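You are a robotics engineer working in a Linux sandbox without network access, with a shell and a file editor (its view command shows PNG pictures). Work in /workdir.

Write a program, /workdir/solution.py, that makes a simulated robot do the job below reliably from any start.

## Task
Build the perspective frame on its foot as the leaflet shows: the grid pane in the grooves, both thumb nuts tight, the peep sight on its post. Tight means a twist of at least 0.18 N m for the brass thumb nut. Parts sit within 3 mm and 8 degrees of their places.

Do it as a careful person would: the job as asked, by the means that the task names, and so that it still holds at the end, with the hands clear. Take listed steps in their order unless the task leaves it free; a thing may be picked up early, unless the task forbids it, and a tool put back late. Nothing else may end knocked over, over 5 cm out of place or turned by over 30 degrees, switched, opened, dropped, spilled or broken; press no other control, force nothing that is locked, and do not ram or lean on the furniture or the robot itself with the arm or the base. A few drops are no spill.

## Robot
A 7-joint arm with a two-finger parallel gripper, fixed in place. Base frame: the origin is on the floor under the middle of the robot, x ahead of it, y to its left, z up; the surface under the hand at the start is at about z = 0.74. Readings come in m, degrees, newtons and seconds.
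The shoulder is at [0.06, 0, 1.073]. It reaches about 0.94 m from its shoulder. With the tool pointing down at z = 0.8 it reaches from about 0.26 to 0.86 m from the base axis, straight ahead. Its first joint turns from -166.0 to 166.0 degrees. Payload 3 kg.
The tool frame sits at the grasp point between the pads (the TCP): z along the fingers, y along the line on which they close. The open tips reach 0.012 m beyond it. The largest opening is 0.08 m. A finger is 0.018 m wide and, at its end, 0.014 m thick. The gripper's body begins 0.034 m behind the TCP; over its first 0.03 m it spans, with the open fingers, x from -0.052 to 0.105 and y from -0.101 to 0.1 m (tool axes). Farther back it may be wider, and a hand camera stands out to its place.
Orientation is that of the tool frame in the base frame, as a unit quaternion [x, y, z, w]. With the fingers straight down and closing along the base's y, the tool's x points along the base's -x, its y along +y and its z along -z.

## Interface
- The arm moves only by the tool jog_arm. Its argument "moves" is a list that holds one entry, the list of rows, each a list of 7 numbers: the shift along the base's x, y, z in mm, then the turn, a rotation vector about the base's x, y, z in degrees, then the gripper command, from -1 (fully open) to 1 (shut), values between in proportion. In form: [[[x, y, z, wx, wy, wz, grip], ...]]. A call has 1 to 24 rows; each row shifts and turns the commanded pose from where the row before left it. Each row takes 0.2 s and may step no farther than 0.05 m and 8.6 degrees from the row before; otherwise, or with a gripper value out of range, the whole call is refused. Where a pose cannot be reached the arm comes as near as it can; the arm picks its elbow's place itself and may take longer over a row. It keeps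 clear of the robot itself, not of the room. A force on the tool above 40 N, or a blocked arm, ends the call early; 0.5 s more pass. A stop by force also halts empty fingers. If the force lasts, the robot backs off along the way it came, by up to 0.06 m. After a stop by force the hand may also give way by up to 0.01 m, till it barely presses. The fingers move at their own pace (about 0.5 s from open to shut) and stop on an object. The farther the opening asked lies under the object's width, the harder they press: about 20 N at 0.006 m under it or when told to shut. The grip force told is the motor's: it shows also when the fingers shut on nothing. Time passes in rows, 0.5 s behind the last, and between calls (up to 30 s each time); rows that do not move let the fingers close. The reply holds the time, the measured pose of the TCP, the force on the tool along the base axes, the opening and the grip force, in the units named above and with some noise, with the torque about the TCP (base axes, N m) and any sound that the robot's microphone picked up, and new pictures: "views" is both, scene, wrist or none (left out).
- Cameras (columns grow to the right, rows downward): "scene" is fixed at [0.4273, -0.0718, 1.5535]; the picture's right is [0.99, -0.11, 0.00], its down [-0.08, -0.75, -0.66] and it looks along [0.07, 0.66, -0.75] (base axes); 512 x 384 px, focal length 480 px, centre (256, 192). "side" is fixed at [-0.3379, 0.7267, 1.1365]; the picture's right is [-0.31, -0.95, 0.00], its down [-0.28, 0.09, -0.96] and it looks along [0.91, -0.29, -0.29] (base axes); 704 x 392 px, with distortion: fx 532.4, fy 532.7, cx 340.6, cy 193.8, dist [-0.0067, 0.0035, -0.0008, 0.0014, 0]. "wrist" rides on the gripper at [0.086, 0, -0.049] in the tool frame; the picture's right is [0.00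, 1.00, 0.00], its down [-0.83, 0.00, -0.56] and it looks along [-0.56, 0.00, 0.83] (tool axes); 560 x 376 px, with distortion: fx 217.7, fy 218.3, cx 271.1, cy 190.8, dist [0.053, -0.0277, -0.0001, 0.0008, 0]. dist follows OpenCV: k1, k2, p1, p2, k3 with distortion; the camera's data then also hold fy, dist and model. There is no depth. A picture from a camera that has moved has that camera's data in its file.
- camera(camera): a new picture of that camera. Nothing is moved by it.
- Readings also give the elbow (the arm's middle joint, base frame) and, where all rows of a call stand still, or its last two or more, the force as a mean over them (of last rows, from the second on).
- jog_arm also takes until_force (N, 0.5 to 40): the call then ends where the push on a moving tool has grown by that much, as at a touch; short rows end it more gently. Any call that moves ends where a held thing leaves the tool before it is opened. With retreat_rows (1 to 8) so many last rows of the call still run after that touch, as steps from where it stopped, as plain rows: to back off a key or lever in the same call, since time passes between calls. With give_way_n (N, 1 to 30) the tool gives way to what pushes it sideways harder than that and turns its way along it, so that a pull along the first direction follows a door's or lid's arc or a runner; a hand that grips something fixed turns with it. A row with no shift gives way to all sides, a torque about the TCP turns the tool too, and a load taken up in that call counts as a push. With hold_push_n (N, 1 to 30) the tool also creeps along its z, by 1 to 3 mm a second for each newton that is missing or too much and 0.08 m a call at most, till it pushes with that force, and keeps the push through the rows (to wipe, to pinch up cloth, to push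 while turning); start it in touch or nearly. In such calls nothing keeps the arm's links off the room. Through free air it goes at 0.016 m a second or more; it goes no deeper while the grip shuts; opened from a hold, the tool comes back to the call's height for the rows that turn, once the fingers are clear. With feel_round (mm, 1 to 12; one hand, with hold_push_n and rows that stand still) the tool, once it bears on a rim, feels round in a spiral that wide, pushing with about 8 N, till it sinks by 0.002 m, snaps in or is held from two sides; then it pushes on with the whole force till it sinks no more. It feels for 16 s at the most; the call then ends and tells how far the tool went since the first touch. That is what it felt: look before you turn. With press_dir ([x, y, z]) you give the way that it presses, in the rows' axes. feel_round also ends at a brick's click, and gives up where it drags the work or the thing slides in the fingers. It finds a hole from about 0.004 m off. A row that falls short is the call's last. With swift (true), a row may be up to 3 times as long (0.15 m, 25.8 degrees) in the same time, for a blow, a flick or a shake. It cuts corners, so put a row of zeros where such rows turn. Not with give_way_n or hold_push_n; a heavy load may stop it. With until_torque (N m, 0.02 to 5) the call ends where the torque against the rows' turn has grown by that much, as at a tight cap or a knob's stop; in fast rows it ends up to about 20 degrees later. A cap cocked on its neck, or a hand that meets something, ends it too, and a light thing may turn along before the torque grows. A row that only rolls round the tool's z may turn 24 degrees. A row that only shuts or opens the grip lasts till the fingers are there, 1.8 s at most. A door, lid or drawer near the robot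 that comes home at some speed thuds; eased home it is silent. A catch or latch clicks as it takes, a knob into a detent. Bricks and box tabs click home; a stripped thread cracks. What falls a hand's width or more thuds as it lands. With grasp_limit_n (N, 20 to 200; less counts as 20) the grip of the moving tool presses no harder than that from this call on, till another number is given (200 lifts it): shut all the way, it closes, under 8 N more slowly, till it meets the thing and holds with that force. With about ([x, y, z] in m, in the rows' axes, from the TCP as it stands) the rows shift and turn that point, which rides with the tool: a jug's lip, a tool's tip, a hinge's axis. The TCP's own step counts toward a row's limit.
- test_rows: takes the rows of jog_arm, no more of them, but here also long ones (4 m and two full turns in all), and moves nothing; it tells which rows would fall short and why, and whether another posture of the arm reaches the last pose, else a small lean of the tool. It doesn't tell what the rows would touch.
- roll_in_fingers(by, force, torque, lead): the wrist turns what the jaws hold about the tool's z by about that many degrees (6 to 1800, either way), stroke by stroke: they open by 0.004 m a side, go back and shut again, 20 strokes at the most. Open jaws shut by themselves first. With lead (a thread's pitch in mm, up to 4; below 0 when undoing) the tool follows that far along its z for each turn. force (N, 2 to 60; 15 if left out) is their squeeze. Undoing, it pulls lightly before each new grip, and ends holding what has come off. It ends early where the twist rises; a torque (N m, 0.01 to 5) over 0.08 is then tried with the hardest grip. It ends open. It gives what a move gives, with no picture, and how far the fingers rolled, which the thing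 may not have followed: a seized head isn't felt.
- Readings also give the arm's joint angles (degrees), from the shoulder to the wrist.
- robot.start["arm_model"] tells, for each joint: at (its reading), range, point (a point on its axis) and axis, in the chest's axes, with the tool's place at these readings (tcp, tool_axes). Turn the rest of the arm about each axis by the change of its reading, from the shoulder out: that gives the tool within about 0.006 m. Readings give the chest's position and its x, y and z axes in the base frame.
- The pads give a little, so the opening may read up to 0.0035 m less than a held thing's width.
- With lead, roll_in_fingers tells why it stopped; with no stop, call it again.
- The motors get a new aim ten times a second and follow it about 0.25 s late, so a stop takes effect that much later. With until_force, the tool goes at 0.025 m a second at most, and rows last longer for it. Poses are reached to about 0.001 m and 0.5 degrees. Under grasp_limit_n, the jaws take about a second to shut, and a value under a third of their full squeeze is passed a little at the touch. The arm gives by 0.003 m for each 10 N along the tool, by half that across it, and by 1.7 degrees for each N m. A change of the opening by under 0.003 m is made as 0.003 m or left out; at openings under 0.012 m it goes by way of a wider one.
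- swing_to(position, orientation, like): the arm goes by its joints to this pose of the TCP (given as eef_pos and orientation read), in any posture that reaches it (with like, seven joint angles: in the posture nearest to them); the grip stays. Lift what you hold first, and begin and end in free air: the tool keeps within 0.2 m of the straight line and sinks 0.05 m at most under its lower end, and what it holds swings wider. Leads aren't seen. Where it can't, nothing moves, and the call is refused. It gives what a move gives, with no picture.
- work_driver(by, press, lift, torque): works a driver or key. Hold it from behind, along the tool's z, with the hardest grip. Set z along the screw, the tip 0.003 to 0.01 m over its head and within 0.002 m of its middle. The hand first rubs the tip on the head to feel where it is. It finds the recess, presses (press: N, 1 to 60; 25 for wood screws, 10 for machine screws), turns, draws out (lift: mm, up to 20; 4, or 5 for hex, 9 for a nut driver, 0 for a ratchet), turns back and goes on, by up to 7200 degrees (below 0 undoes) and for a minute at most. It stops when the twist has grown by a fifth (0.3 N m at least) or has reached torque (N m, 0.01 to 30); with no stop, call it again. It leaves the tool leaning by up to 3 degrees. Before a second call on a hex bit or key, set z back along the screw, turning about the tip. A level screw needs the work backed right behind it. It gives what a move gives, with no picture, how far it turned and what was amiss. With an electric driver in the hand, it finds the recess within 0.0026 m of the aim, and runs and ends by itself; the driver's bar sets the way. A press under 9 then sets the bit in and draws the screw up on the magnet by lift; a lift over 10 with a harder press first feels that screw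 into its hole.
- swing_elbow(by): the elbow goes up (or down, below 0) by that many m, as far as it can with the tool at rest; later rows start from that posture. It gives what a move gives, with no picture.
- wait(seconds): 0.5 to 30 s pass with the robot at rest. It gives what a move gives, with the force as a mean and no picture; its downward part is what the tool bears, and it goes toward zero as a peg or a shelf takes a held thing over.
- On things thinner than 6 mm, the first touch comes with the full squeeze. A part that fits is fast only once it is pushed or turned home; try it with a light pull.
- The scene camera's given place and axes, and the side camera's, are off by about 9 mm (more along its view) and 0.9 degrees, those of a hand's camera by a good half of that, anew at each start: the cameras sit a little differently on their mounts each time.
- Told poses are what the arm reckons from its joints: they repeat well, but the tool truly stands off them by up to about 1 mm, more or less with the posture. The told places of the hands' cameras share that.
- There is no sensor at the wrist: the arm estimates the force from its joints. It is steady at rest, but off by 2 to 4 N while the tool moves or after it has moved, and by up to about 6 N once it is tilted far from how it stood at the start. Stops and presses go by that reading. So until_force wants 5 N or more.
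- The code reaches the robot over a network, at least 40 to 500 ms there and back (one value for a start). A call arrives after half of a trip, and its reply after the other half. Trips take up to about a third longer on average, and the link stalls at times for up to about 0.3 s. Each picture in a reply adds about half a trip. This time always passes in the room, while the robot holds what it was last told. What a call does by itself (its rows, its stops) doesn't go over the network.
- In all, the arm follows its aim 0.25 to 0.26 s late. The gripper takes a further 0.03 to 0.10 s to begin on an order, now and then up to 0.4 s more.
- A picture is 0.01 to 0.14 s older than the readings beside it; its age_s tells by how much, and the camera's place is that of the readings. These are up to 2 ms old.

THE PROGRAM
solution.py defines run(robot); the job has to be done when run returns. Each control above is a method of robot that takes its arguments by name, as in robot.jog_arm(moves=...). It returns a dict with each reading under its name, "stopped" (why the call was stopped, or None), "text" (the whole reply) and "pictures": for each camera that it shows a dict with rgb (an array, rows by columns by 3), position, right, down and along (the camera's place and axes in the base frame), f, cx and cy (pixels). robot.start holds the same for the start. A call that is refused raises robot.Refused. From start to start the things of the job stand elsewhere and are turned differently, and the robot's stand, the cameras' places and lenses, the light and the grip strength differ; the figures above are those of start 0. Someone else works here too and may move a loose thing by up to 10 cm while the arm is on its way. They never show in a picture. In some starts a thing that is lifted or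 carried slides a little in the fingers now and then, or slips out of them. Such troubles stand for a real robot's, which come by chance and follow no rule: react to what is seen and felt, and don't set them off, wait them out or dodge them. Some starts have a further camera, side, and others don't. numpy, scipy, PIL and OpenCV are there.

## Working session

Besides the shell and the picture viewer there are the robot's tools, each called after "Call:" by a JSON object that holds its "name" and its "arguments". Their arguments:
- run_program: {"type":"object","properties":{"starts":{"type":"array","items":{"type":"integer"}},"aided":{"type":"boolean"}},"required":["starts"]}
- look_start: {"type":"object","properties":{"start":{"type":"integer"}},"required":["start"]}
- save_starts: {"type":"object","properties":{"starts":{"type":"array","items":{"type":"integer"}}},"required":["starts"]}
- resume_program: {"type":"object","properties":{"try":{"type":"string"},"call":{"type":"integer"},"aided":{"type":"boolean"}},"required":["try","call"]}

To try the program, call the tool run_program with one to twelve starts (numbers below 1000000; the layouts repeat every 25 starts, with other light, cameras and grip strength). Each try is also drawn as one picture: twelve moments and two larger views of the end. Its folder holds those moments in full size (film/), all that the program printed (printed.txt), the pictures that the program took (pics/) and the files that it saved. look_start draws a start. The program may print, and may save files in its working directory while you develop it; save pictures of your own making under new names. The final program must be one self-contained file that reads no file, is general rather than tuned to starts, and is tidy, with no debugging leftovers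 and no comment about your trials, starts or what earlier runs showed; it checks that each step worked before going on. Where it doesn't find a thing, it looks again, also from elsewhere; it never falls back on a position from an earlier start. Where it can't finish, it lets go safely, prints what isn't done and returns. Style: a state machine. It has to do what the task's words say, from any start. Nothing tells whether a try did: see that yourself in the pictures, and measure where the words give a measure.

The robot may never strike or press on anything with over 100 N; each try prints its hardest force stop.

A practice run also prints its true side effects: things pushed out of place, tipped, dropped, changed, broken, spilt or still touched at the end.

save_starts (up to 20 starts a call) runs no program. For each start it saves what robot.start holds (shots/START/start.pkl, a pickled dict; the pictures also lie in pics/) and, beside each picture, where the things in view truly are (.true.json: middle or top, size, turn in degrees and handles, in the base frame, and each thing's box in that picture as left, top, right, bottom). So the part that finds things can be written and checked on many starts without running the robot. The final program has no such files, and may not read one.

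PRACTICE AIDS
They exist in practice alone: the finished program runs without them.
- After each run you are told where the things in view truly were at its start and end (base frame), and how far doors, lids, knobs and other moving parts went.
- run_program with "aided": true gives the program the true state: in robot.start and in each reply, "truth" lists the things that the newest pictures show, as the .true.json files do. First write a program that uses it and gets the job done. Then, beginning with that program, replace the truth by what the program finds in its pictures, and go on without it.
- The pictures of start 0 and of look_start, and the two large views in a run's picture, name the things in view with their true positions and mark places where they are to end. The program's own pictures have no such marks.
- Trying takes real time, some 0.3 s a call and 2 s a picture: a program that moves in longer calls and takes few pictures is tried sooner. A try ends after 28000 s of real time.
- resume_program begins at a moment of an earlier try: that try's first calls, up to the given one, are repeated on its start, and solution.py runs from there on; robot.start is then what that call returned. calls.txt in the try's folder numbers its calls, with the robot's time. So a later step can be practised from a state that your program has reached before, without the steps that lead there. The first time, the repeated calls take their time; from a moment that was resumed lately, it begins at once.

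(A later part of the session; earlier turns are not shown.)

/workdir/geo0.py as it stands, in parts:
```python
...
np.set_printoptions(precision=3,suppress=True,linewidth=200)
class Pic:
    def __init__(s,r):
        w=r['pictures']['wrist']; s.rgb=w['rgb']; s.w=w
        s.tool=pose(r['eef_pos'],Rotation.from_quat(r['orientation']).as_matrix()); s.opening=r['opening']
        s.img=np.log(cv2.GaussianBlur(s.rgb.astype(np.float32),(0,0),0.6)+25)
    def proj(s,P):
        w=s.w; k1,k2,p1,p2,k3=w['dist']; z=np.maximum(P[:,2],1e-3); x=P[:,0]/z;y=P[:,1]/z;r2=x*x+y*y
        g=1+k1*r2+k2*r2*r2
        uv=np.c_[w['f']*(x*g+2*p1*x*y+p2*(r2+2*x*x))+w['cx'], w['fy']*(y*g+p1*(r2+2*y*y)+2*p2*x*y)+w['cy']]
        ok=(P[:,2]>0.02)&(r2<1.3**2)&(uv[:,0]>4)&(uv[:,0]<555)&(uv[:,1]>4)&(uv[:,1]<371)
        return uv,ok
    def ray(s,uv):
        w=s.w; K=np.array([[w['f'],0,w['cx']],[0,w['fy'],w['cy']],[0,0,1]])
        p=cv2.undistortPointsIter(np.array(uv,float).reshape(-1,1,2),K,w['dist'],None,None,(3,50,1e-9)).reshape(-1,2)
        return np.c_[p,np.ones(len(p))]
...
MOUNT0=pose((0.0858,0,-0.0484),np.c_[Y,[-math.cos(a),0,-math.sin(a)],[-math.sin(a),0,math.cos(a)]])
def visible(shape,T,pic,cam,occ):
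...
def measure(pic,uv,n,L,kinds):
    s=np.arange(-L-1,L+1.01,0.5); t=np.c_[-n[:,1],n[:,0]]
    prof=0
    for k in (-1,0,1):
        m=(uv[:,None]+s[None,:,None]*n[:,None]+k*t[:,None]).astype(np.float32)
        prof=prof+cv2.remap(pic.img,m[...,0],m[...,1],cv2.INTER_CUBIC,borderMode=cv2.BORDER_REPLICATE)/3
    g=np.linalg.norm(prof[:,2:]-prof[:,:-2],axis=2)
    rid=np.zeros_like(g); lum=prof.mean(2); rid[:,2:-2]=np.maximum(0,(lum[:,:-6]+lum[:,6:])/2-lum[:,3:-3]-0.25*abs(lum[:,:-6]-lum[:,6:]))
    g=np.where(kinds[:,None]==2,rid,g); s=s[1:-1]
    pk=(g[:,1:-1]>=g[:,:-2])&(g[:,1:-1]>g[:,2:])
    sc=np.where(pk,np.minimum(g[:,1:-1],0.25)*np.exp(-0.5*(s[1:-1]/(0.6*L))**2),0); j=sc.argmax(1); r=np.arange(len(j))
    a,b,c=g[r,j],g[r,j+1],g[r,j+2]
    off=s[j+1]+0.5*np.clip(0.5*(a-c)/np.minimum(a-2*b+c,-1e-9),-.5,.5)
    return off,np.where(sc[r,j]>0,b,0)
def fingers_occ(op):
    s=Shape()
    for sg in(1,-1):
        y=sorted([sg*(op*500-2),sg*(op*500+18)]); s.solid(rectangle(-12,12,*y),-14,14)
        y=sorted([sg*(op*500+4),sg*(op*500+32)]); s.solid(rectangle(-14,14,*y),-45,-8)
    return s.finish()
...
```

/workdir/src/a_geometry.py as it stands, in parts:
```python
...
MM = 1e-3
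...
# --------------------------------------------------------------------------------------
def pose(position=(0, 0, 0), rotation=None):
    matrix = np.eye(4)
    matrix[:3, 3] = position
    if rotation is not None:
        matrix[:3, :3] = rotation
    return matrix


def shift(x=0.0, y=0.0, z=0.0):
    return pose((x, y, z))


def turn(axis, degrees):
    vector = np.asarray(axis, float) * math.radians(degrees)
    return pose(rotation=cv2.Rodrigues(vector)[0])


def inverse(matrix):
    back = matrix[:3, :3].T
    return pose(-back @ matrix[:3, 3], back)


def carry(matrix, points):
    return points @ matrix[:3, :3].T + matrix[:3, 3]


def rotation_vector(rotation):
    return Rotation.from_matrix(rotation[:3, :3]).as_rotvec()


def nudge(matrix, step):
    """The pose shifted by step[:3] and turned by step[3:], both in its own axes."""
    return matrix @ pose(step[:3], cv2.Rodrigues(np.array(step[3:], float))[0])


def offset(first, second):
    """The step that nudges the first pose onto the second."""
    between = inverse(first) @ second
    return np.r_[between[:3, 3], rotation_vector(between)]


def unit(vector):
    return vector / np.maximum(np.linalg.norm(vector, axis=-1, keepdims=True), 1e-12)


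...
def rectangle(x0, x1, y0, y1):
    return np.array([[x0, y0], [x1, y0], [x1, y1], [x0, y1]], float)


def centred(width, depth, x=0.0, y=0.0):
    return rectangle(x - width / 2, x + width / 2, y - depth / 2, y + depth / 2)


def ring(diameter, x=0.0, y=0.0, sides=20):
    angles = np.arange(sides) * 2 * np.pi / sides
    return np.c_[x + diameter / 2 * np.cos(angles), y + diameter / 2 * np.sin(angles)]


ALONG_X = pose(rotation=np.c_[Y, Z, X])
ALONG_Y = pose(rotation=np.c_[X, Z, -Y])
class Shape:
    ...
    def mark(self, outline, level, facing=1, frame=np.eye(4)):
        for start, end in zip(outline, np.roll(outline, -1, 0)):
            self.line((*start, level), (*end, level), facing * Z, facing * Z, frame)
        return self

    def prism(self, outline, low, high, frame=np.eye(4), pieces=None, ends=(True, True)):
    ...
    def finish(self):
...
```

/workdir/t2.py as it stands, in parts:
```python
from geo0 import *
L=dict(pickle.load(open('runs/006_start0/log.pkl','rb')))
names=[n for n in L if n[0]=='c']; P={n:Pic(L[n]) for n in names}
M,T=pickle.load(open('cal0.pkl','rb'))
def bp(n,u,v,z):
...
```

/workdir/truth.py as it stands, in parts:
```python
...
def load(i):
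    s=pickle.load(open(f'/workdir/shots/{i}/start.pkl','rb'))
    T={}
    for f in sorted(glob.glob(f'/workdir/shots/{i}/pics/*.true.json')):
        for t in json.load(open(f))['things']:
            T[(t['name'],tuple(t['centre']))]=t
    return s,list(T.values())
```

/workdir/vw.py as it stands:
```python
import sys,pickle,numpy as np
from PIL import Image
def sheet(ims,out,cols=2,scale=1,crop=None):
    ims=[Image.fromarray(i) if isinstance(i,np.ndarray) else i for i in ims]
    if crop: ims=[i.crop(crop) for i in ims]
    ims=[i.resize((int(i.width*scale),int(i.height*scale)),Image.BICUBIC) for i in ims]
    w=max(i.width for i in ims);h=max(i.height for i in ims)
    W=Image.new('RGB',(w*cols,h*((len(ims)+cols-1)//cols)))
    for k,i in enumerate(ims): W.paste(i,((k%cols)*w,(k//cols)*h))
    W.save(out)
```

View /workdir/v/a.png

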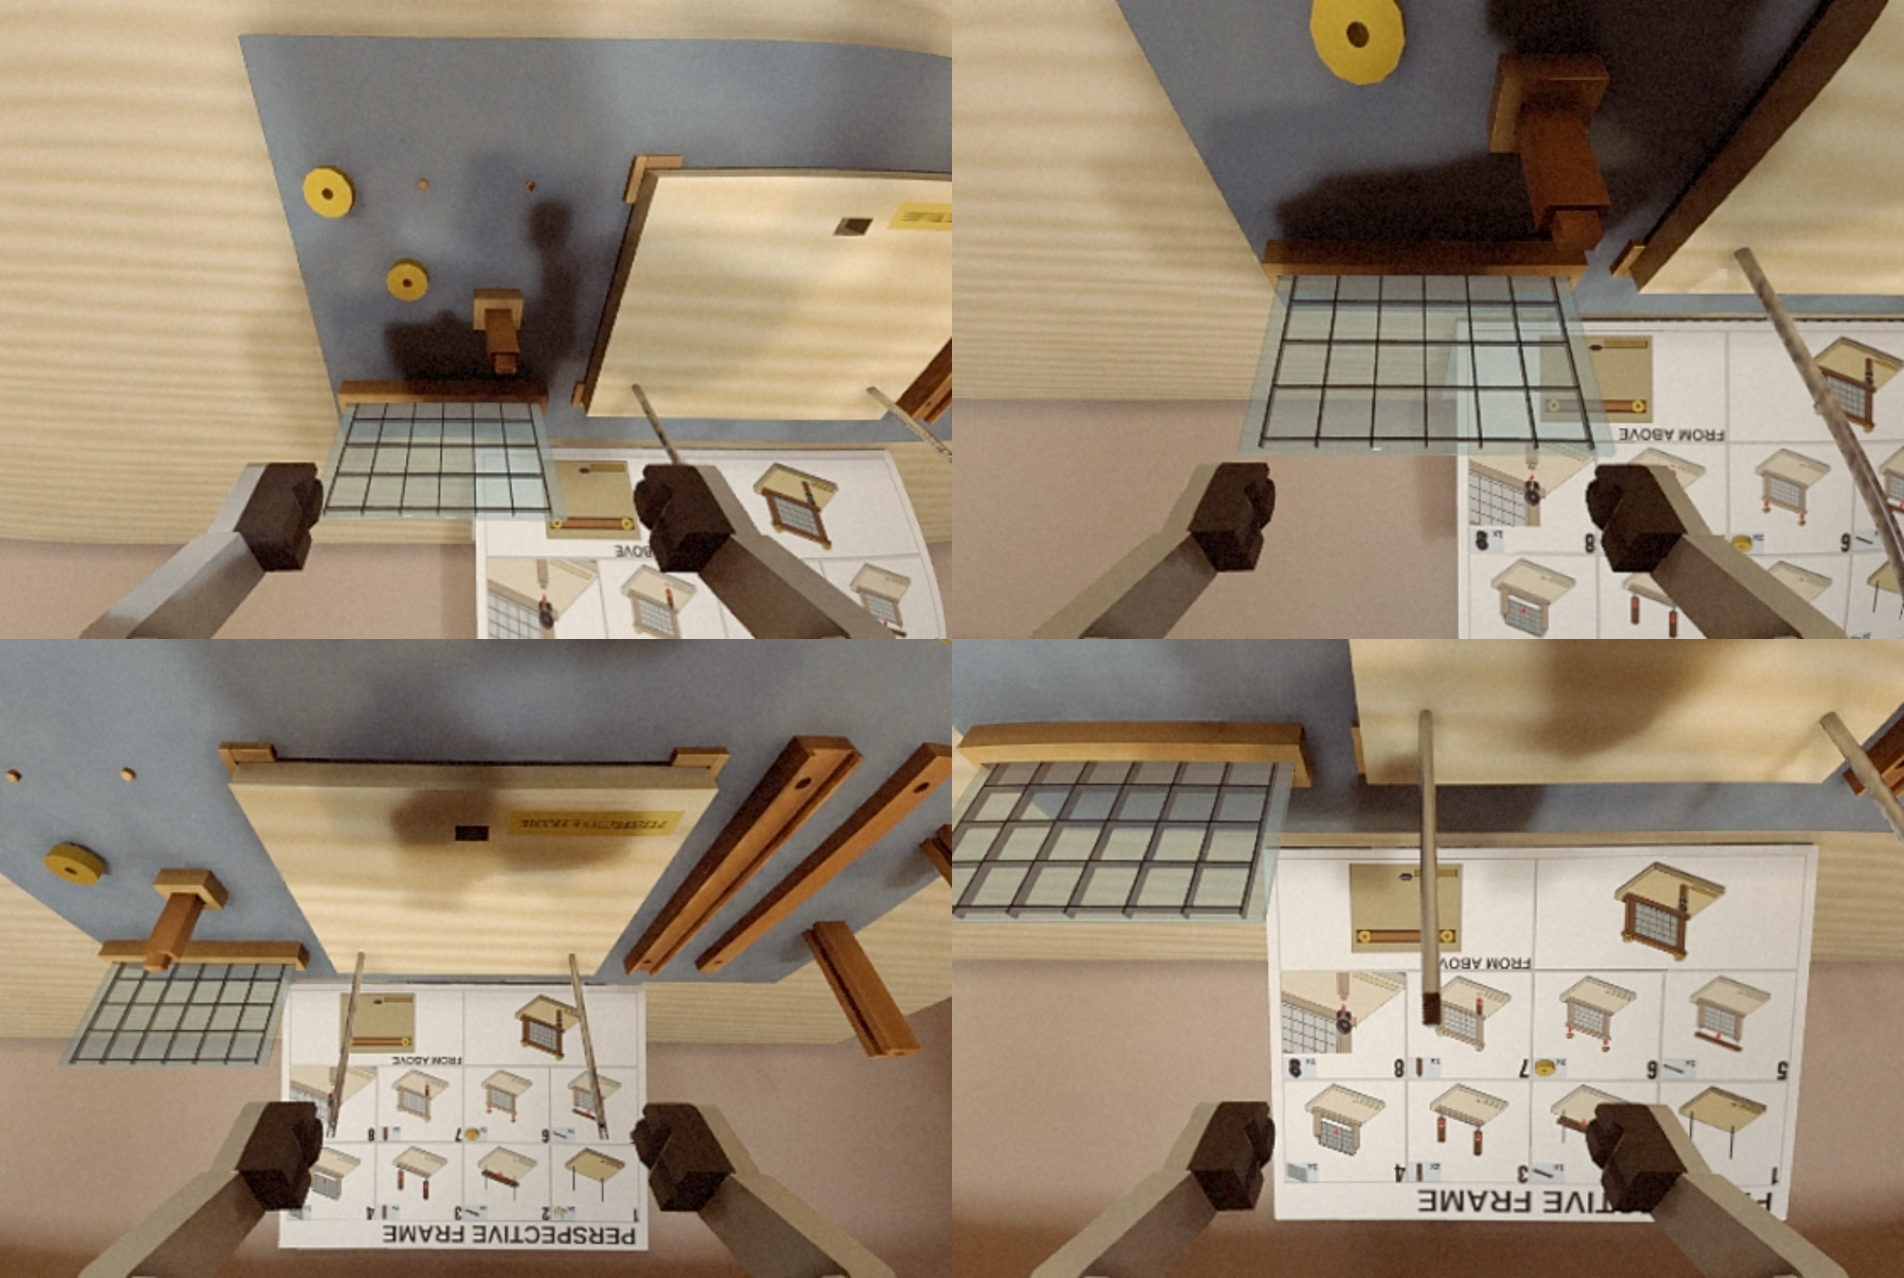

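```bash
cd /workdir; cat > t3.py <<'E'
from geo0 import *
import time
L=dict(pickle.load(open('runs/006_start0/log.pkl','rb')))
P={n:Pic(L[n]) for n in L if n[0]=='c' or n in('f0','h90','h0','h180')}
M0,B=pickle.load(open('cal0.pkl','rb'))
# world offset of told camera
d=np.mean([p.w['position']-(p.tool@MOUNT0)[:3,3] for p in P.values()],0); print('world off',d*1000)
for n,r in pickle.load(open('runs/005_start0/log.pkl','rb')):
    if 'wrist' in r['pictures'] and n not in('leaf','leaf2'):
        w=r['pictures']['wrist']; C=pose(w['position']-d,Rotation.from_matrix(np.c_[w['right'],w['down'],w['along']]).as_matrix())@inverse(MOUNT0)
        P[n]=Pic(dict(r,eef_pos=C[:3,3],orientation=Rotation.from_matrix(C[:3,:3]).as_quat(),opening=0.08))
D=dict(bw=680,bd=310,bt=12,fw=240,fd=190,ftop=34,fbot=16,rodx=91,rody=63,rodd=6,rodtop=178,thr=166,mx=0,my=-66.5,mw=18.8,md=10.8,l0=-112,l1=-21,l2=-81,l3=-66,
 sl=216,sw=27,sh=18,sf=12,si=20,shx=91,shd=7,rl=216,rw=18,rh=12,rhx=91,rhd=7,tw=23,td=18,th=110,tg=5,tgd=6,thx=-2.5,thd=7,
 pw=18,pd=10,ph=61,ptw=12,ptd=7,pth=70,nd=28,nh=14,nhd=6,kw=20,kd=14,kh=15,kD=30,kt=5,kz=29,khd=6,
 gx=25,gz=25,gz0=4.5,gw=163,gh=109,rkw=180,rkd=17,rkh=28,rky=90,rkx=240,sow=32,sod=26,soh=28,sox=200,soy=0)
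import os
if os.path.exists('dims.pkl'): D.update(pickle.load(open('dims.pkl','rb'))[0])
class S2(Shape):
    cnt={}
    def __init__(s,key,sp): super().__init__(sp); s.key=key; s.k=0
    def line(s,a,b,*r,**k):
        l=np.linalg.norm(np.array(a,float)-b); c=S2.cnt.setdefault((s.key,s.k),max(1,round(l/s.sp0))); s.k+=1; s.spacing=max(l,1e-6)/c
        return super().line(a,b,*r,**k)
def mk(key,sp): s=S2(key,sp); s.sp0=sp; return s
def shapes(D,only=None):
    globals().update(D); o={}
    def w(k): return only is None or k in only
    if w('board'): o['board']=mk('b',10).prism(centred(bw,bd),0,bt,ends=(False,True)).prism(centred(rkw,rkd,rkx,rky),12,rkh,ends=(False,True)).prism(centred(sow,sod,sox,soy),12,soh,ends=(False,True))
    if w('foot'):
        f=mk('f',4).prism(centred(fw,fd),fbot,ftop,ends=(False,True)).mark(centred(mw,md,mx,my),ftop).mark(rectangle(l0,l1,l2,l3),ftop)
        for s in(1,-1): f.prism(ring(rodd,s*rodx,rody,16),ftop,rodtop,ends=(False,True))
        o['foot']=f
    if w('sill'):
        U=np.array([[-sw/2,0],[sw/2,0],[sw/2,sh],[si/2,sh],[si/2,sf],[-si/2,sf],[-si/2,sh],[-sw/2,sh]])
        o['sill']=mk('s',3).prism(U,-sl/2,sl/2,ALONG_X,[rectangle(-sw/2,sw/2,0,sf),rectangle(-sw/2,-si/2,0,sh),rectangle(si/2,sw/2,0,sh)]).mark(ring(shd,shx,0,12),sf).mark(ring(shd,-shx,0,12),sf)
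    if w('rail'): o['rail']=mk('r',3).prism(centred(rl,rw),0,rh).mark(ring(rhd,rhx,0,12),rh).mark(ring(rhd,-rhx,0,12),rh)
    if w('stile'):
        G=np.array([[-tw/2,-td/2],[tw/2,-td/2],[tw/2,-tg/2],[tw/2-tgd,-tg/2],[tw/2-tgd,tg/2],[tw/2,tg/2],[tw/2,td/2],[-tw/2,td/2]])
        o['stile']=mk('t',2).prism(G,0,th,pieces=[rectangle(-tw/2,tw/2-tgd,-td/2,td/2),rectangle(0,tw/2,-td/2,-tg/2),rectangle(0,tw/2,tg/2,td/2)]).mark(ring(thd,thx,0,12),th)
    if w('post'): o['post']=mk('p',2).prism(centred(pw,pd),0,ph).prism(centred(ptw,ptd),ph,pth)
    if w('nut'): o['nut']=mk('n',2).prism(ring(nd,sides=14),0,nh).mark(ring(nhd,sides=12),nh)
    if w('sight'):
        k=mk('k',2).prism(centred(kw,kd),0,kh).prism(ring(kD,0,kz,28),-kt/2,kt/2,ALONG_Y)
        for s in(1,-1): k.mark(ring(khd,0,kz,12),s*kt/2,s,ALONG_Y)
        o['sight']=k
    if w('pane'):
        g=mk('g',4)
        for i in range(-3,4): g.line((i*gx,-2,gz0),(i*gx,-2,gz0+4*gz),-Y,-Y,kind=2)
        for i in range(5): g.line((-3*gx,-2,gz0+i*gz),(3*gx,-2,gz0+i*gz),-Y,-Y,kind=2)
        o['pane']=g
    return {k:v.finish() for k,v in o.items()}
own={'board':'bw bd bt rkw rkd rkh rky rkx sow sod soh sox soy','foot':'fw fd ftop rodx rody rodd rodtop mx my mw md l0 l1 l2 l3','sill':'sl sw sh sf si shx shd','rail':'rl rw rh rhx rhd','stile':'tw td th tg tgd thx thd','post':'pw pd ph ptw ptd pth','nut':'nd nh nhd','sight':'kw kd kh kD kt kz khd','pane':'gx gz gz0'}
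Bd=lambda x,y,z,a=0:B@shift(x*MM,y*MM,z*MM)@turn(Z,a)
things=[['board',B],['foot',B],['sill',Bd(-170,0,12,90)],['rail',Bd(-235,0,12,90)],['stile',Bd(-302.5,-50,12)],['stile',Bd(-302.5,50,12)],['post',Bd(200,0,16)],['nut',Bd(263,-24,12,-157)],['nut',Bd(305,-83,12,-166)],['sight',Bd(93,-207,6)@turn(X,99)@shift(z=-.022)],['pane',Bd(240,90,16)]]
M=M0; corr={n:np.zeros(6) for n in P}
if os.path.exists('dims.pkl'): _,things,M,corr=pickle.load(open('dims.pkl','rb'))
free=[k for v in own.values() for k in v.split()]
def jac(p,Pc,nn):
    u0=p.proj(Pc)[0]; return np.stack([np.sum((p.proj(Pc+e*1e-6)[0]-u0)*nn,1)/1e-6 for e in np.eye(3)],1)
if __name__=='__main__':
  for Lr in eval(sys.argv[1]):
    S=shapes(D); dS={k:shapes(dict(D,**{k:D[k]+0.01}),[o])[o].points-S[o].points for o in own for k in own[o].split()}
    nt=len(things); nv=len(P); N=6+6*nt+6*nv+len(free); H=np.zeros((N,N)); b=np.zeros(N); R=[];RR=[]
    for vi,(n,p) in enumerate(P.items()):
        tool=nudge(p.tool,corr[n]); cam=tool@M; occ=[(S[k],T,.25*MM) for k,T in things]+[(fingers_occ(p.opening),tool,0)]
        for ti,(k,T) in enumerate(things):
            sh=S[k]; i=visible(sh,T,p,cam,occ); C=inverse(cam)@T; Pc=carry(C,sh.points[i]); rad=np.linalg.norm(Pc[:,:2],axis=1)/Pc[:,2]; i=i[rad<1.0]
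            if not len(i): continue
            Pc=carry(C,sh.points[i]); uv,_=p.proj(Pc); u2,_=p.proj(carry(C,sh.points[i]+1e-4*sh.tangents[i])); t=unit(u2-uv); nn=np.c_[-t[:,1],t[:,0]]
            off,g=measure(p,uv,nn,Lr,sh.kinds[i]); w=np.clip((g-0.05)/0.15,0,1)/(1+(off/max(.3,Lr/5))**2)**2
            w*=np.minimum(1,np.linalg.norm(u2-uv,axis=1)*1e4*sh.sp0*MM/3)
            Jc=jac(p,Pc,nn); J=np.zeros((len(i),N)); J[:,:6]=-np.c_[Jc,np.cross(Pc,Jc)]
            Jo=Jc@C[:3,:3]; J[:,6+6*ti:12+6*ti]=np.c_[Jo,np.cross(sh.points[i],Jo)]
            Jt=Jc@M[:3,:3].T; J[:,6+6*nt+6*vi:12+6*nt+6*vi]=-np.c_[Jt,np.cross(carry(M,Pc),Jt)]
            for q in own[k].split(): J[:,6+6*nt+6*nv+free.index(q)]=np.sum(Jo*dS[q][i],1)/0.01
            w/=0.5**2; H+=J.T@(J*w[:,None]); b+=J.T@(w*off); R.append(off[g>.1]); RR.append(rad[rad<1.0][g>.1])
    pr=np.zeros(N); x0=np.zeros(N); pr[:6]=1/np.array([.01]*3+[.02]*3)**2
    for ti,(k,T) in enumerate(things):
        s=np.array([.003,.003,1e-6,1e-5,1e-5,.03])
        if k=='sight': s=np.array([.003]*3+[.05]*3)
        if k=='foot': s[:2]=.003
        pr[6+6*ti:12+6*ti]=1/s**2
    for vi,n in enumerate(P): pr[6+6*nt+6*vi:12+6*nt+6*vi]=1/np.array([.0005]*3+[.0015]*3)**2; x0[6+6*nt+6*vi:12+6*nt+6*vi]=corr[n]
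    pr[6+6*nt+6*nv:]=1/1.0**2
    dx=np.linalg.solve(H+np.diag(pr),b-pr*x0); M=nudge(M,dx[:6])
    for ti in range(nt): things[ti][1]=nudge(things[ti][1],dx[6+6*ti:12+6*ti])
    for vi,n in enumerate(P): corr[n]=corr[n]+dx[6+6*nt+6*vi:12+6*nt+6*vi]
    for j,k in enumerate(free): D[k]+=dx[6+6*nt+6*nv+j]
    R=np.concatenate(R);RR=np.concatenate(RR); print(Lr,np.median(abs(R)),len(R),offset(MOUNT0,M)*1000,[round(float(np.median(abs(R[(RR>a)&(RR<a+.2)]))),2) for a in np.arange(0,1,.2)])
  for o in own: print(o,{k:round(float(D[k]),2) for k in own[o].split()})
  for n in P: print(n,(P[n].tool[:3,:3]@corr[n][:3])*1000,np.degrees(P[n].tool[:3,:3]@corr[n][3:]))
  for k,T in things: o=offset(things[0][1],T); print(k,o[:3]*1000,np.degrees(o[3:]))
  print(things[0][1]); pickle.dump((D,things,M,corr),open('dims.pkl','wb'))
E
rm -f dims.pkl; time python3 t3.py "(4,4,3,3,3,2,2,2,2,2,2)"
```

```text
world off [-0.167  1.334 -0.009]
4 0.5962491929531097 41411 [ -4.753  -2.519   5.317 -10.789   5.535  -5.637] [0.56, 0.58, 0.59, 0.61, 0.65]
4 0.3452612832188606 41850 [ -4.835  -2.603   5.654 -10.398   5.527  -5.439] [0.35, 0.33, 0.35, 0.34, 0.36]
3 0.24315233528614044 41500 [ -4.886  -2.613   5.754 -10.32    5.482  -5.203] [0.29, 0.23, 0.24, 0.24, 0.24]
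3 0.2220764011144638 41581 [ -4.912  -2.613   5.801 -10.273   5.448  -5.055] [0.28, 0.2, 0.23, 0.21, 0.22]
3 0.21555329859256744 41611 [ -4.916  -2.604   5.821 -10.21    5.411  -5.002] [0.27, 0.19, 0.22, 0.21, 0.22]
2 0.20704449713230133 41006 [ -4.913  -2.588   5.84  -10.158   5.356  -5.   ] [0.26, 0.18, 0.21, 0.2, 0.21]
2 0.2024143785238266 41004 [ -4.906  -2.575   5.854 -10.103   5.313  -4.995] [0.26, 0.18, 0.21, 0.19, 0.2]
2 0.19965681433677673 40941 [ -4.901  -2.565   5.863 -10.063   5.282  -4.982] [0.26, 0.18, 0.21, 0.19, 0.19]
2 0.19707563519477844 40949 [ -4.895  -2.555   5.869 -10.026   5.251  -4.963] [0.25, 0.17, 0.21, 0.19, 0.19]
2 0.1958947405219078 40954 [-4.892 -2.544  5.873 -9.991  5.234 -4.949] [0.25, 0.17, 0.21, 0.19, 0.19]
2 0.19410906732082367 40945 [-4.891 -2.534  5.874 -9.961  5.235 -4.944] [0.25, 0.17, 0.2, 0.18, 0.18]
board {'bw': 679.73, 'bd': 309.8, 'bt': 10.21, 'rkw': 177.41, 'rkd': 18.39, 'rkh': 28.09, 'rky': 87.63, 'rkx': 239.3, 'sow': 33.86, 'sod': 25.76, 'soh': 26.49, 'sox': 200.23, 'soy': -0.22}
foot {'fw': 240.61, 'fd': 190.56, 'ftop': 35.19, 'rodx': 91.04, 'rody': 61.9, 'rodd': 5.01, 'rodtop': 176.77, 'mx': 0.06, 'my': -68.12, 'mw': 18.13, 'md': 9.82, 'l0': -109.8, 'l1': -20.07, 'l2': -82.79, 'l3': -67.06}
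sill {'sl': 215.5, 'sw': 26.91, 'sh': 16.87, 'sf': 11.32, 'si': 18.92, 'shx': 89.95, 'shd': 6.26}
rail {'rl': 216.18, 'rw': 17.93, 'rh': 10.8, 'rhx': 90.16, 'rhd': 6.29}
stile {'tw': 22.45, 'td': 17.3, 'th': 109.35, 'tg': 4.57, 'tgd': 5.52, 'thx': -2.71, 'thd': 6.47}
post {'pw': 17.69, 'pd': 9.29, 'ph': 59.58, 'ptw': 10.76, 'ptd': 6.12, 'pth': 68.8}
nut {'nd': 28.06, 'nh': 12.84, 'nhd': 6.15}
sight {'kw': 19.72, 'kd': 13.08, 'kh': 15.49, 'kD': 29.67, 'kt': 4.68, 'kz': 28.63, 'khd': 6.77}
pane {'gx': 23.98, 'gz': 24.06, 'gz0': 5.7}
c0 [0.033 0.249 0.249] [-0.068  0.057 -0.026]
c1 [-0.126  0.059 -0.04 ] [-0.085 -0.133 -0.033]
c2 [0.167 0.267 0.185] [-0.053 -0.067 -0.029]
c3 [0.149 0.151 0.052] [-0.135 -0.113 -0.011]
c4 [ 0.268 -0.057 -0.112] [-0.148 -0.047  0.007]
c5 [0.123 0.329 0.17 ] [-0.065  0.012  0.034]
c6 [ 0.082 -0.231 -0.053] [-0.083 -0.031 -0.077]
c6b [-0.009  0.249 -0.019] [-0.101 -0.002  0.109]
c7 [ 0.21  -0.093 -0.002] [ 0.01  -0.068  0.028]
c8 [-0.187 -0.504  0.05 ] [-0.009 -0.011 -0.027]
c9 [ 0.243 -0.3    0.083] [-0.027  0.038  0.03 ]
c10 [-0.051 -0.067 -0.125] [-0.064 -0.03   0.066]
c11 [-0.532 -0.098 -0.516] [-0.004 -0.011 -0.016]
c12 [ 0.045 -0.284  0.229] [-0.072 -0.04   0.043]
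c13 [-0.842 -0.42  -0.156] [-0.012  0.012  0.019]
c14 [ 0.087 -0.222 -0.445] [-0.01   0.049  0.025]
f0 [ 0.174 -0.029 -0.395] [-0.021  0.013 -0.043]
h90 [0.183 0.219 0.236] [-0.054 -0.04  -0.035]
h180 [ 0.098 -0.049 -0.1  ] [-0.064 -0.013  0.032]
h0 [ 0.227 -0.045  0.002] [-0.135 -0.052  0.055]
all [0.024 0.366 0.675] [-0.014  0.044 -0.055]
leaf3 [ 0.058 -0.047  0.01 ] [-0.036  0.059 -0.007]
rodL [-0.225  0.497 -0.372] [-0.008 -0.034 -0.03 ]
rodR [ 0.221 -0.031  0.098] [0.053 0.038 0.03 ]
mort [-0.122 -0.38   0.005] [ 0.019 -0.002 -0.038]
mort2 [ 0.263 -0.169 -0.071] [-0.012 -0.05  -0.025]
sill [ 0.031 -0.012 -0.256] [-0.006  0.025  0.034]
sill2 [-0.044  0.022 -0.277] [ 0.016 -0.02   0.003]
stile [ 0.103 -0.124 -0.049] [ 0.059  0.012 -0.026]
stile2 [0.076 0.274 0.178] [-0.035 -0.019 -0.015]
stile3 [-0.321  0.359  0.421] [ 0.019  0.019 -0.023]
post [ 0.001  0.074 -0.166] [ 0.029  0.006 -0.009]
post2 [-0.552 -0.253 -0.126] [0.059 0.093 0.095]
post3 [ 0.193 -0.052  0.109] [-0.012  0.033  0.018]
nut [ 0.133  0.144 -0.521] [-0.037  0.025  0.027]
sight [ 0.108 -0.03  -0.33 ] [ 0.058 -0.016 -0.064]
sight2 [-0.481  0.267 -0.205] [ 0.009 -0.003  0.012]
sight3 [ 0.018 -0.173 -0.158] [0.07  0.056 0.045]
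sight4 [0.174 0.141 0.304] [ 0.035 -0.016  0.008]
board [0. 0. 0.] [0. 0. 0.]
foot [ 0.102 -0.21   0.   ] [-0.    -0.    -0.029]
sill [-170.027   -0.399   12.   ] [-0.     0.    90.036]
rail [-234.988   -0.005   11.999] [-0.    -0.    90.026]
stile [-302.437  -50.308   11.999] [-0.    -0.     0.193]
stile [-302.432   49.83    11.999] [-0.    -0.     0.048]
post [200.153  -0.231  16.001] [-0.    -0.     0.973]
nut [263.246 -23.905  12.001] [   0.      -0.    -156.786]
nut [305.115 -82.026  12.001] [   0.     -0.   -165.29]
sight [  93.801 -186.051    8.648] [99.21  -1.74  -1.749]
pane [240.14   90.633  16.   ] [-0.    -0.     0.106]
[[ 0.708  0.706 -0.     0.498]
 [-0.706  0.708 -0.     0.556]
 [-0.     0.     1.     0.74 ]
 [ 0.     0.     0.     1.   ]]
real	0m12.843s
user	0m22.929s
sys	0m0.244s
```

```bash
cd /workdir; python3 - <<'E'
s=open('geo0.py').read()
s=s.replace("s.img=np.log(cv2.GaussianBlur(s.rgb.astype(np.float32),(0,0),0.6)+25)","s.img=cv2.GaussianBlur((255*(s.rgb/255.)**GAM).astype(np.float32),(0,0),0.6)")
s=s.replace("class Pic:","import os\nGAM=float(os.environ.get('GAM',1))\nclass Pic:")
s=s.replace("    g=np.linalg.norm(prof[:,2:]","    prof=prof/(prof.mean((1,2),keepdims=True)+25)\n    g=np.linalg.norm(prof[:,2:]")
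open('geo0.py','w').write(s)
s=open('t3.py').read()
s=s.replace("own={'board':'bw bd bt ","own={'board':'bw bd ").replace("'sill':'sl sw sh sf","'sill':'sl sw sf").replace("'rail':'rl rw rh ","'rail':'rl rw ").replace("'nut':'nd nh nhd'","'nut':'nd nhd'").replace("'stile':'tw td th ","'stile':'tw td ")
s=s.replace("s=np.array([.003,.003,1e-6,1e-5,1e-5,.03])","s=np.array([.003,.003,.003,1e-5,1e-5,.03])").replace("'foot':'fw fd ftop ","'foot':'fw fd ")
s=s.replace("  for n in P: print(n,","  if len(sys.argv)>2:\n   for n in P: print(n,")
s=s.replace("print(Lr,np.median","Lr<2 and print(Lr,np.median")
open('t3.py','w').write(s)
E
for g in 1 1.5 2.2; do echo GAM $g; rm -f dims.pkl; GAM=$g python3 t3.py "(4,4,3,3,3,2,2,2,2,2,2,2,2,2,1.5)"; done
```

```text
GAM 1
world off [-0.167  1.334 -0.009]
1.5 0.15568364411592484 40232 [-4.909 -1.894  4.96  -9.854  5.248 -5.056] [0.18, 0.14, 0.16, 0.15, 0.16]
board {'bw': 680.14, 'bd': 310.0, 'rkw': 177.4, 'rkd': 19.46, 'rkh': 30.19, 'rky': 87.97, 'rkx': 239.34, 'sow': 33.8, 'sod': 25.95, 'soh': 28.55, 'sox': 200.28, 'soy': -0.28}
foot {'fw': 240.17, 'fd': 190.26, 'rodx': 90.99, 'rody': 61.55, 'rodd': 5.37, 'rodtop': 175.89, 'mx': -0.03, 'my': -68.08, 'mw': 18.62, 'md': 10.25, 'l0': -110.03, 'l1': -20.04, 'l2': -82.91, 'l3': -66.86}
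sill {'sl': 217.19, 'sw': 26.7, 'sf': 10.53, 'si': 21.95, 'shx': 90.44, 'shd': 6.63}
rail {'rl': 216.12, 'rw': 17.81, 'rhx': 90.16, 'rhd': 6.78}
stile {'tw': 22.76, 'td': 17.66, 'tg': 4.88, 'tgd': 5.85, 'thx': -2.59, 'thd': 6.85}
post {'pw': 17.91, 'pd': 9.7, 'ph': 60.75, 'ptw': 10.89, 'ptd': 5.93, 'pth': 70.22}
nut {'nd': 27.9, 'nhd': 6.41}
sight {'kw': 19.97, 'kd': 13.49, 'kh': 15.75, 'kD': 29.92, 'kt': 5.04, 'kz': 28.84, 'khd': 6.87}
pane {'gx': 24.01, 'gz': 24.08, 'gz0': 4.72}
board [0. 0. 0.] [0. 0. 0.]
foot [ 0.127 -0.225  2.828] [-0.    -0.    -0.021]
sill [-169.983    0.549   12.971] [-0.    -0.    90.014]
rail [-235.086   -0.115   12.801] [-0.    -0.    90.036]
stile [-302.76   -50.258   13.089] [-0.    -0.     0.058]
stile [-302.807   50.047   12.968] [-0.    -0.     0.042]
post [200.232  -0.319  16.4  ] [-0.    -0.     0.848]
nut [263.312 -24.216  12.889] [   0.      -0.    -158.036]
nut [305.212 -82.202  12.881] [   0.      -0.    -165.641]
sight [  93.829 -185.973   10.242] [99.264 -1.852 -1.639]
pane [240.259  90.677  18.6  ] [-0.   -0.    0.11]
[[ 0.708  0.706  0.     0.498]
 [-0.706  0.708 -0.     0.556]
 [-0.     0.     1.     0.739]
 [ 0.     0.     0.     1.   ]]
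GAM 1.5
world off [-0.167  1.334 -0.009]
1.5 0.1468431055545807 39665 [-4.885 -1.872  4.929 -9.944  5.22  -5.009] [0.17, 0.14, 0.15, 0.14, 0.14]
board {'bw': 679.93, 'bd': 309.9, 'rkw': 178.12, 'rkd': 17.65, 'rkh': 29.87, 'rky': 87.43, 'rkx': 239.51, 'sow': 33.72, 'sod': 25.96, 'soh': 28.57, 'sox': 200.18, 'soy': -0.29}
foot {'fw': 239.85, 'fd': 190.04, 'rodx': 91.14, 'rody': 62.16, 'rodd': 5.79, 'rodtop': 175.57, 'mx': -0.02, 'my': -68.03, 'mw': 18.84, 'md': 10.5, 'l0': -110.01, 'l1': -20.0, 'l2': -82.92, 'l3': -66.78}
sill {'sl': 217.35, 'sw': 26.65, 'sf': 10.51, 'si': 21.96, 'shx': 90.43, 'shd': 6.83}
rail {'rl': 216.09, 'rw': 17.77, 'rhx': 90.14, 'rhd': 7.03}
stile {'tw': 22.83, 'td': 17.78, 'tg': 5.09, 'tgd': 6.06, 'thx': -2.58, 'thd': 7.07}
post {'pw': 17.94, 'pd': 9.82, 'ph': 60.69, 'ptw': 10.88, 'ptd': 5.9, 'pth': 70.29}
nut {'nd': 27.84, 'nhd': 6.68}
sight {'kw': 20.03, 'kd': 13.7, 'kh': 15.85, 'kD': 30.0, 'kt': 5.24, 'kz': 28.9, 'khd': 7.01}
pane {'gx': 24.01, 'gz': 24.08, 'gz0': 4.72}
board [0. 0. 0.] [0. 0. 0.]
foot [ 0.122 -0.242  2.759] [-0.    -0.001 -0.014]
sill [-169.906    0.607   12.838] [-0.001 -0.    90.009]
rail [-235.003   -0.139   12.745] [-0.    -0.    90.021]
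stile [-302.653  -50.253   12.971] [-0.    -0.001  0.007]
stile [-302.702   50.023   12.835] [-0.    -0.001  0.031]
post [200.153  -0.31   16.29 ] [-0.    -0.001  0.907]
nut [263.221 -24.214  12.877] [   0.001   -0.    -156.49 ]
nut [305.165 -82.18   12.817] [   0.001   -0.    -166.701]
sight [  93.78  -185.834   10.164] [99.3   -1.855 -1.657]
pane [240.188  90.731  18.476] [-0.    -0.     0.116]
[[ 0.708  0.706  0.     0.498]
 [-0.706  0.708 -0.     0.556]
 [-0.     0.     1.     0.74 ]
 [ 0.     0.     0.     1.   ]]
GAM 2.2
world off [-0.167  1.334 -0.009]
1.5 0.15598584711551666 37056 [-4.874 -1.771  4.791 -9.909  5.218 -4.99 ] [0.18, 0.15, 0.17, 0.15, 0.15]
board {'bw': 679.83, 'bd': 309.9, 'rkw': 178.05, 'rkd': 17.77, 'rkh': 29.66, 'rky': 87.66, 'rkx': 239.74, 'sow': 33.61, 'sod': 26.09, 'soh': 28.53, 'sox': 200.13, 'soy': -0.21}
foot {'fw': 239.54, 'fd': 189.8, 'rodx': 91.12, 'rody': 62.35, 'rodd': 6.07, 'rodtop': 175.44, 'mx': 0.0, 'my': -67.93, 'mw': 19.08, 'md': 10.75, 'l0': -109.95, 'l1': -19.97, 'l2': -82.9, 'l3': -66.71}
sill {'sl': 217.72, 'sw': 26.52, 'sf': 10.39, 'si': 21.99, 'shx': 90.54, 'shd': 7.0}
rail {'rl': 215.99, 'rw': 17.58, 'rhx': 90.12, 'rhd': 7.33}
stile {'tw': 22.88, 'td': 17.9, 'tg': 5.33, 'tgd': 6.2, 'thx': -2.57, 'thd': 7.32}
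post {'pw': 18.05, 'pd': 10.1, 'ph': 60.66, 'ptw': 10.92, 'ptd': 5.87, 'pth': 70.33}
nut {'nd': 27.68, 'nhd': 6.9}
sight {'kw': 20.15, 'kd': 13.89, 'kh': 15.92, 'kD': 30.16, 'kt': 5.35, 'kz': 28.99, 'khd': 7.13}
pane {'gx': 24.01, 'gz': 24.06, 'gz0': 4.75}
board [0. 0. 0.] [0. 0. 0.]
foot [ 0.126 -0.277  2.683] [-0.    -0.001 -0.01 ]
sill [-169.856    0.777   12.741] [-0.001 -0.    90.018]
rail [-234.936   -0.177   12.687] [-0.    -0.001 90.023]
stile [-302.595  -50.263   12.844] [-0.    -0.001 -0.015]
stile [-302.648   50.013   12.712] [-0.    -0.001  0.013]
post [200.157  -0.219  16.08 ] [-0.    -0.001  0.889]
nut [263.134 -24.226  12.863] [   0.001   -0.    -157.918]
nut [305.13  -82.176  12.752] [   0.001   -0.    -167.598]
sight [  93.754 -185.7     10.062] [99.244 -1.853 -1.675]
pane [240.113  90.737  18.41 ] [-0.    -0.001  0.123]
[[ 0.708  0.706  0.     0.498]
 [-0.706  0.708 -0.     0.556]
 [-0.     0.     1.     0.74 ]
 [ 0.     0.     0.     1.   ]]
```

```bash
cd /workdir; GAM=1.5; rm dims.pkl; GAM=1.5 python3 t3.py "(4,4,3,3,3,2,2,2,2,2,2,2,2,2,1.5)" > /dev/null; python3 -c "
import pickle,numpy as np
np.set_printoptions(precision=5,suppress=True)
D,th,M,c=pickle.load(open('dims.pkl','rb')); print(th[1][1]); print(M)"
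cat src/a_geometry.py > test_head.py; cat >> test_head.py <<'E'
import pickle
np.set_printoptions(precision=2,suppress=True,linewidth=200)
DOWN=pose(rotation=np.diag([-1.,1,-1]))
class T:
    def __init__(s,robot,B):
        s.r=robot; s.last=robot.start; s.B=B; s.g=-1; s.log=[]; s.aim=s.now()
    def now(s): return pose(s.last['eef_pos'],Rotation.from_quat(s.last['orientation']).as_matrix())
    def P(s,x,y,z,head,pitch=0,roll=0): return s.B@shift(x*MM,y*MM,z*MM)@turn(Z,head)@turn(Y,-pitch)@turn(X,roll)@DOWN
    def say(s,t):
        l=s.last; o=inverse(s.B)@s.now(); e=(s.now()[:3,3]-s.aim[:3,3])*1000
        print(t,'t%.0f'%l['time_s'],o[:3,3]*1000,'err',s.B[:3,:3].T@e,'F',s.B[:3,:3].T@l['ft_force'],'T',s.B[:3,:3].T@l['ft_torque'],'op',l['opening'],l['grip_force'],'q4',l['joint angles'][3],l['stopped'] or '',[x for x in l['text'].split('\n') if x.split(':')[0] not in('time_s','eef_pos','orientation','ft_force','ft_torque','opening','grip_force','joint angles','elbow','chest position','chest axes',"joints allow a turn about the tool's z of")] or '')
    def go(s,G,name='go',step=0.045,ang=8.3,**k):
        d=G[:3,3]-s.aim[:3,3]; w=np.degrees(rotation_vector(G@inverse(s.aim)))
        n=max(1,math.ceil(max(np.linalg.norm(d)/step,np.linalg.norm(w)/ang)))
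        rows=[[float(v) for v in(*(d*1000/n),*(w/n),s.g)]]*n
        while rows:
            s.last=s.r.jog_arm(moves=[rows[:24]],**k); rows=rows[24:]
            if s.last['stopped']: break
        s.aim=G; s.say(name)
        if s.last['stopped']: s.aim=s.now()
        if k.get('views'): s.log.append((name,s.last))
    def grip(s,mm,**k): s.g=1-mm/40; s.go(s.aim,'grip',**k)
    def look(s,name): s.go(s.aim,name,views='wrist')
    def up(s,z,**k): G=s.aim.copy(); G[2,3]=s.B[2,3]+z*MM; s.go(G,'z',**k)
    def save(s): pickle.dump(s.log,open('log.pkl','wb'))
E
cat test_head.py > solution.py; cat >> solution.py <<'E'
def run(robot):
    e=T(robot,shift(0.4985,0.5556,0.7403)@turn(Z,-44.9))
    try: steps(e,robot)
    finally: e.save()
def steps(e,robot):
    P=e.P
    # sill
    e.g=1-42/40
    e.go(P(-170,26.5,250,90)); e.up(60); e.look('s0'); e.up(25); e.grip(0,grasp_limit_n=40); e.look('s1')
    e.up(230); e.go(P(-26.5,62,230,180)); e.up(200); e.look('s2'); e.up(175,until_force=7); e.look('s3'); e.up(47,until_force=8); e.look('s4')
    e.grip(40); e.up(230)
    # far stile, leaning
    e.g=1-45/40
    e.go(P(-302.5,50,200,90,25)); e.up(140); e.look('t0'); e.up(105); e.grip(0); e.look('t1'); e.up(300)
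    e.go(P(-87.5,62,300,90,25)); e.up(276); e.look('t2'); e.up(255,until_force=7); e.up(138,until_force=8); e.look('t3'); e.grip(45); e.up(250)
    # near stile
    e.go(P(-302.5,-50,200,0)); e.up(140); e.look('u0'); e.up(105); e.grip(0); e.look('u1'); e.up(300)
    e.go(P(-100,0,300,90));e.go(P(87.5,62,300,180)); e.up(276); e.look('u2'); e.up(255,until_force=7); e.up(138,until_force=8); e.look('u3'); e.grip(45); e.up(250)
    # pane
    e.g=1-25/40
    e.go(P(200,90,250,90)); e.go(P(210,90.7,250,0,20)); e.up(150); e.look('p0'); e.up(112); e.grip(0); e.look('p1'); e.up(280)
    e.go(P(-30,62,280,0,20)); e.up(258); e.look('p2'); e.up(240,until_force=7); e.look('p3'); e.up(141,until_force=8); e.look('p4'); e.grip(25); e.up(250)
    # rail
    e.g=1-35/40
    e.go(P(-235,0,250,90)); e.up(60); e.look('r0'); e.up(25); e.grip(0); e.look('r1'); e.up(230)
    e.go(P(0,62,230,180)); e.up(195); e.look('r2'); e.up(168,until_force=8); e.look('r3'); e.grip(35); e.up(250)
    # nut
    e.g=1-45/40
    e.go(P(263,-24,250,90)); e.up(60); e.look('n0'); e.up(25); e.grip(0); e.look('n1'); e.up(230)
    e.go(P(90,62,230,90)); e.up(197); e.look('n2'); e.up(182,until_force=6); e.look('n3')
    for k in range(3):
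        e.last=robot.roll_in_fingers(by=1440,force=15,torque=0.22,lead=1); e.aim=e.now(); e.say('roll'); e.g=1-e.last['opening']*25; e.look('n4%d'%k)
    e.up(250); e.go(P(0,-40,200,90,20)); e.look('end')
E
```

```text
[[ 0.70765  0.70656  0.       0.4982 ]
 [-0.70656  0.70765 -0.       0.5559 ]
 [-0.      -0.       1.       0.74231]
 [ 0.       0.       0.       1.     ]]
[[ 0.00708 -0.82143 -0.57026  0.08458]
 [ 0.99997  0.00498  0.00525 -0.00489]
 [-0.00147 -0.57028  0.82145 -0.04327]
 [ 0.       0.       0.       1.     ]]
```

```bash
cd /workdir; sed -i 's/shift(0.4985,0.5556,0.7403)@turn(Z,-44.9)/shift(0.4982,0.5559,0.7403)@turn(Z,-44.956)/' solution.py
```

```text
(no output)
```

Call:
{"name": "run_program", "arguments": {"starts": [0], "aided": true}}

```text
start 0: the program ran to its end; ended at 311 s after 99 calls; force stops 4, the hardest at 40 N; side effects: none; picture: runs/007_start0/film.png
truly, at the start (base frame, m): lipped sill middle [0.378, 0.675, 0.761], turned 45.0 degrees; head rail middle [0.332, 0.721, 0.758], turned 45.0 degrees; grooved stile middle [0.249, 0.734, 0.807], turned -45.0 degrees; grooved stile middle [0.32, 0.804, 0.807], turned -45.0 degrees; grid pane middle [0.732, 0.449, 0.81], turned -45.0 degrees; sight post middle [0.64, 0.414, 0.791], turned -45.0 degrees; peep sight middle [0.418, 0.343, 0.746], turned 133.0 degrees; brass thumb nut middle [0.668, 0.352, 0.759], turned 158.0 degrees; brass thumb nut middle [0.656, 0.281, 0.759], turned 149.0 degrees; frame foot middle [0.499, 0.555, 0.835], turned -45.0 degrees; frame parts board middle [0.499, 0.555, 0.757], turned -45.0 degrees
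truly, at the end (base frame, m): lipped sill middle [0.378, 0.675, 0.761], turned 45.0 degrees; head rail middle [0.597, 0.609, 0.786], turned 151.0 degrees; grooved stile middle [0.606, 0.536, 0.831], turned 92.0 degrees; grooved stile middle [0.556, 0.691, 0.763], turned -162.0 degrees; grid pane middle [0.56, 0.642, 0.778], turned 47.0 degrees; sight post middle [0.64, 0.414, 0.791], turned -45.0 degrees; peep sight middle [0.418, 0.343, 0.746], turned 133.0 degrees; brass thumb nut middle [0.606, 0.534, 0.917], turned 111.0 degrees; brass thumb nut middle [0.656, 0.282, 0.759], turned 150.0 degrees; frame foot middle [0.5, 0.555, 0.835], turned -45.0 degrees; frame parts board middle [0.499, 0.555, 0.757], turned -45.0 degrees; perspective frame leaflet middle [0.693, 0.749, 0.873], turned -45.0 degrees
8.  ] F [ 0.85 -0.99  2.6 ] T [0.   0.14 0.09] op 0.0264 19.8 q4 64.6 stopped in row 1: the force on the tool changed by as much as was asked; the commanded pose now lies on the row's line, as far along as the tool got ['stops so far: 4, the hardest at 40 N', "stopped in row 1: the force on the tool changed by as much as was asked; the commanded pose now lies on the row's line, as far along as the tool got"]
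n3 t148 [ 90.63  61.52 189.5 ] err [ 0.07 -2.05 -0.5 ] F [ 1.2  -5.16  0.  ] T [0.14 0.11 0.08] op 0.0264 19.8 q4 65.3  ['mean force: [-1.34, -2.95, 1.23]', 'stops so far: 4, the hardest at 40 N']
roll t208 [ 90.77  60.81 186.  ] err [0. 0. 0.] F [ 1.77 -0.64 -0.3 ] T [0.03 0.14 0.09] op 0.0415 0.1 q4 66.3  ['mean force: [0.6, -1.6, -0.19]', 'stops so far: 4, the hardest at 40 N', 'fingers rolled: 1010.0', 'strokes: 7']
n40 t210 [ 90.77  60.81 186.  ] err [0. 0. 0.] F [ 1.77 -0.64 -0.2 ] T [0.05 0.15 0.11] op 0.0415 0.0 q4 66.3  ['mean force: [0.78, -1.69, -0.19]', 'stops so far: 4, the hardest at 40 N']
roll t279 [ 90.27  60.88 182.6 ] err [0. 0. 0.] F [ 3.18 -1.49  0.7 ] T [0.15 0.29 0.03] op 0.0415 0.0 q4 67.7  ['mean force: [1.31, -3.29, 0.71]', 'stops so far: 4, the hardest at 40 N', 'fingers rolled: 1080.0', 'strokes: 7']
n41 t280 [ 90.27  60.88 182.6 ] err [0. 0. 0.] F [ 3.18 -1.49  0.7 ] T [0.16 0.29 0.06] op 0.0415 0.0 q4 67.7  ['mean force: [1.26, -3.3, 0.73]', 'stops so far: 4, the hardest at 40 N']
roll t304 [ 90.91  60.53 182.6 ] err [0. 0. 0.] F [ 1.77 -0.07 -0.4 ] T [-0.06  0.11  0.04] op 0.0415 0.1 q4 66.8 the twist at the wrist rose to the torque asked for ['mean force: [1.24, -1.44, -0.55]', 'stops so far: 4, the hardest at 40 N', 'fingers rolled: 109.0', 'strokes: 3', 'stopped: the twist at the wrist rose to the torque asked for']
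n42 t305 [ 90.98  60.46 182.6 ] err [ 0.07 -0.07  0.  ] F [ 1.77 -0.07 -0.6 ] T [-0.08  0.12  0.04] op 0.0415 0.1 q4 66.8  ['mean force: [1.19, -1.32, -0.49]', 'stops so far: 4, the hardest at 40 N']
z t306 [ 90.91  60.1  249.4 ] err [-0.   -0.42 -0.6 ] F [1.41 0.14 0.2 ] T [-0.11  0.13  0.05] op 0.0415 0.0 q4 62.8  ['stops so far: 4, the hardest at 40 N']
go t309 [  0.96 -38.89 200.1 ] err [0.96 1.11 0.1 ] F [ 2.4  -0.43  1.1 ] T [-0.13  0.08  0.18] op 0.0415 0.1 q4 115.1  ['stops so far: 4, the hardest at 40 N']
end t311 [  0.18 -39.81 200.  ] err [0.18 0.19 0.  ] F [ 2.4  -0.85  0.1 ] T [-0.08  0.1   0.19] op 0.0415 0.1 q4 115.3  ['mean force: [0.05, -1.6, 0.36]', 'stops so far: 4, the hardest at 40 N']
```

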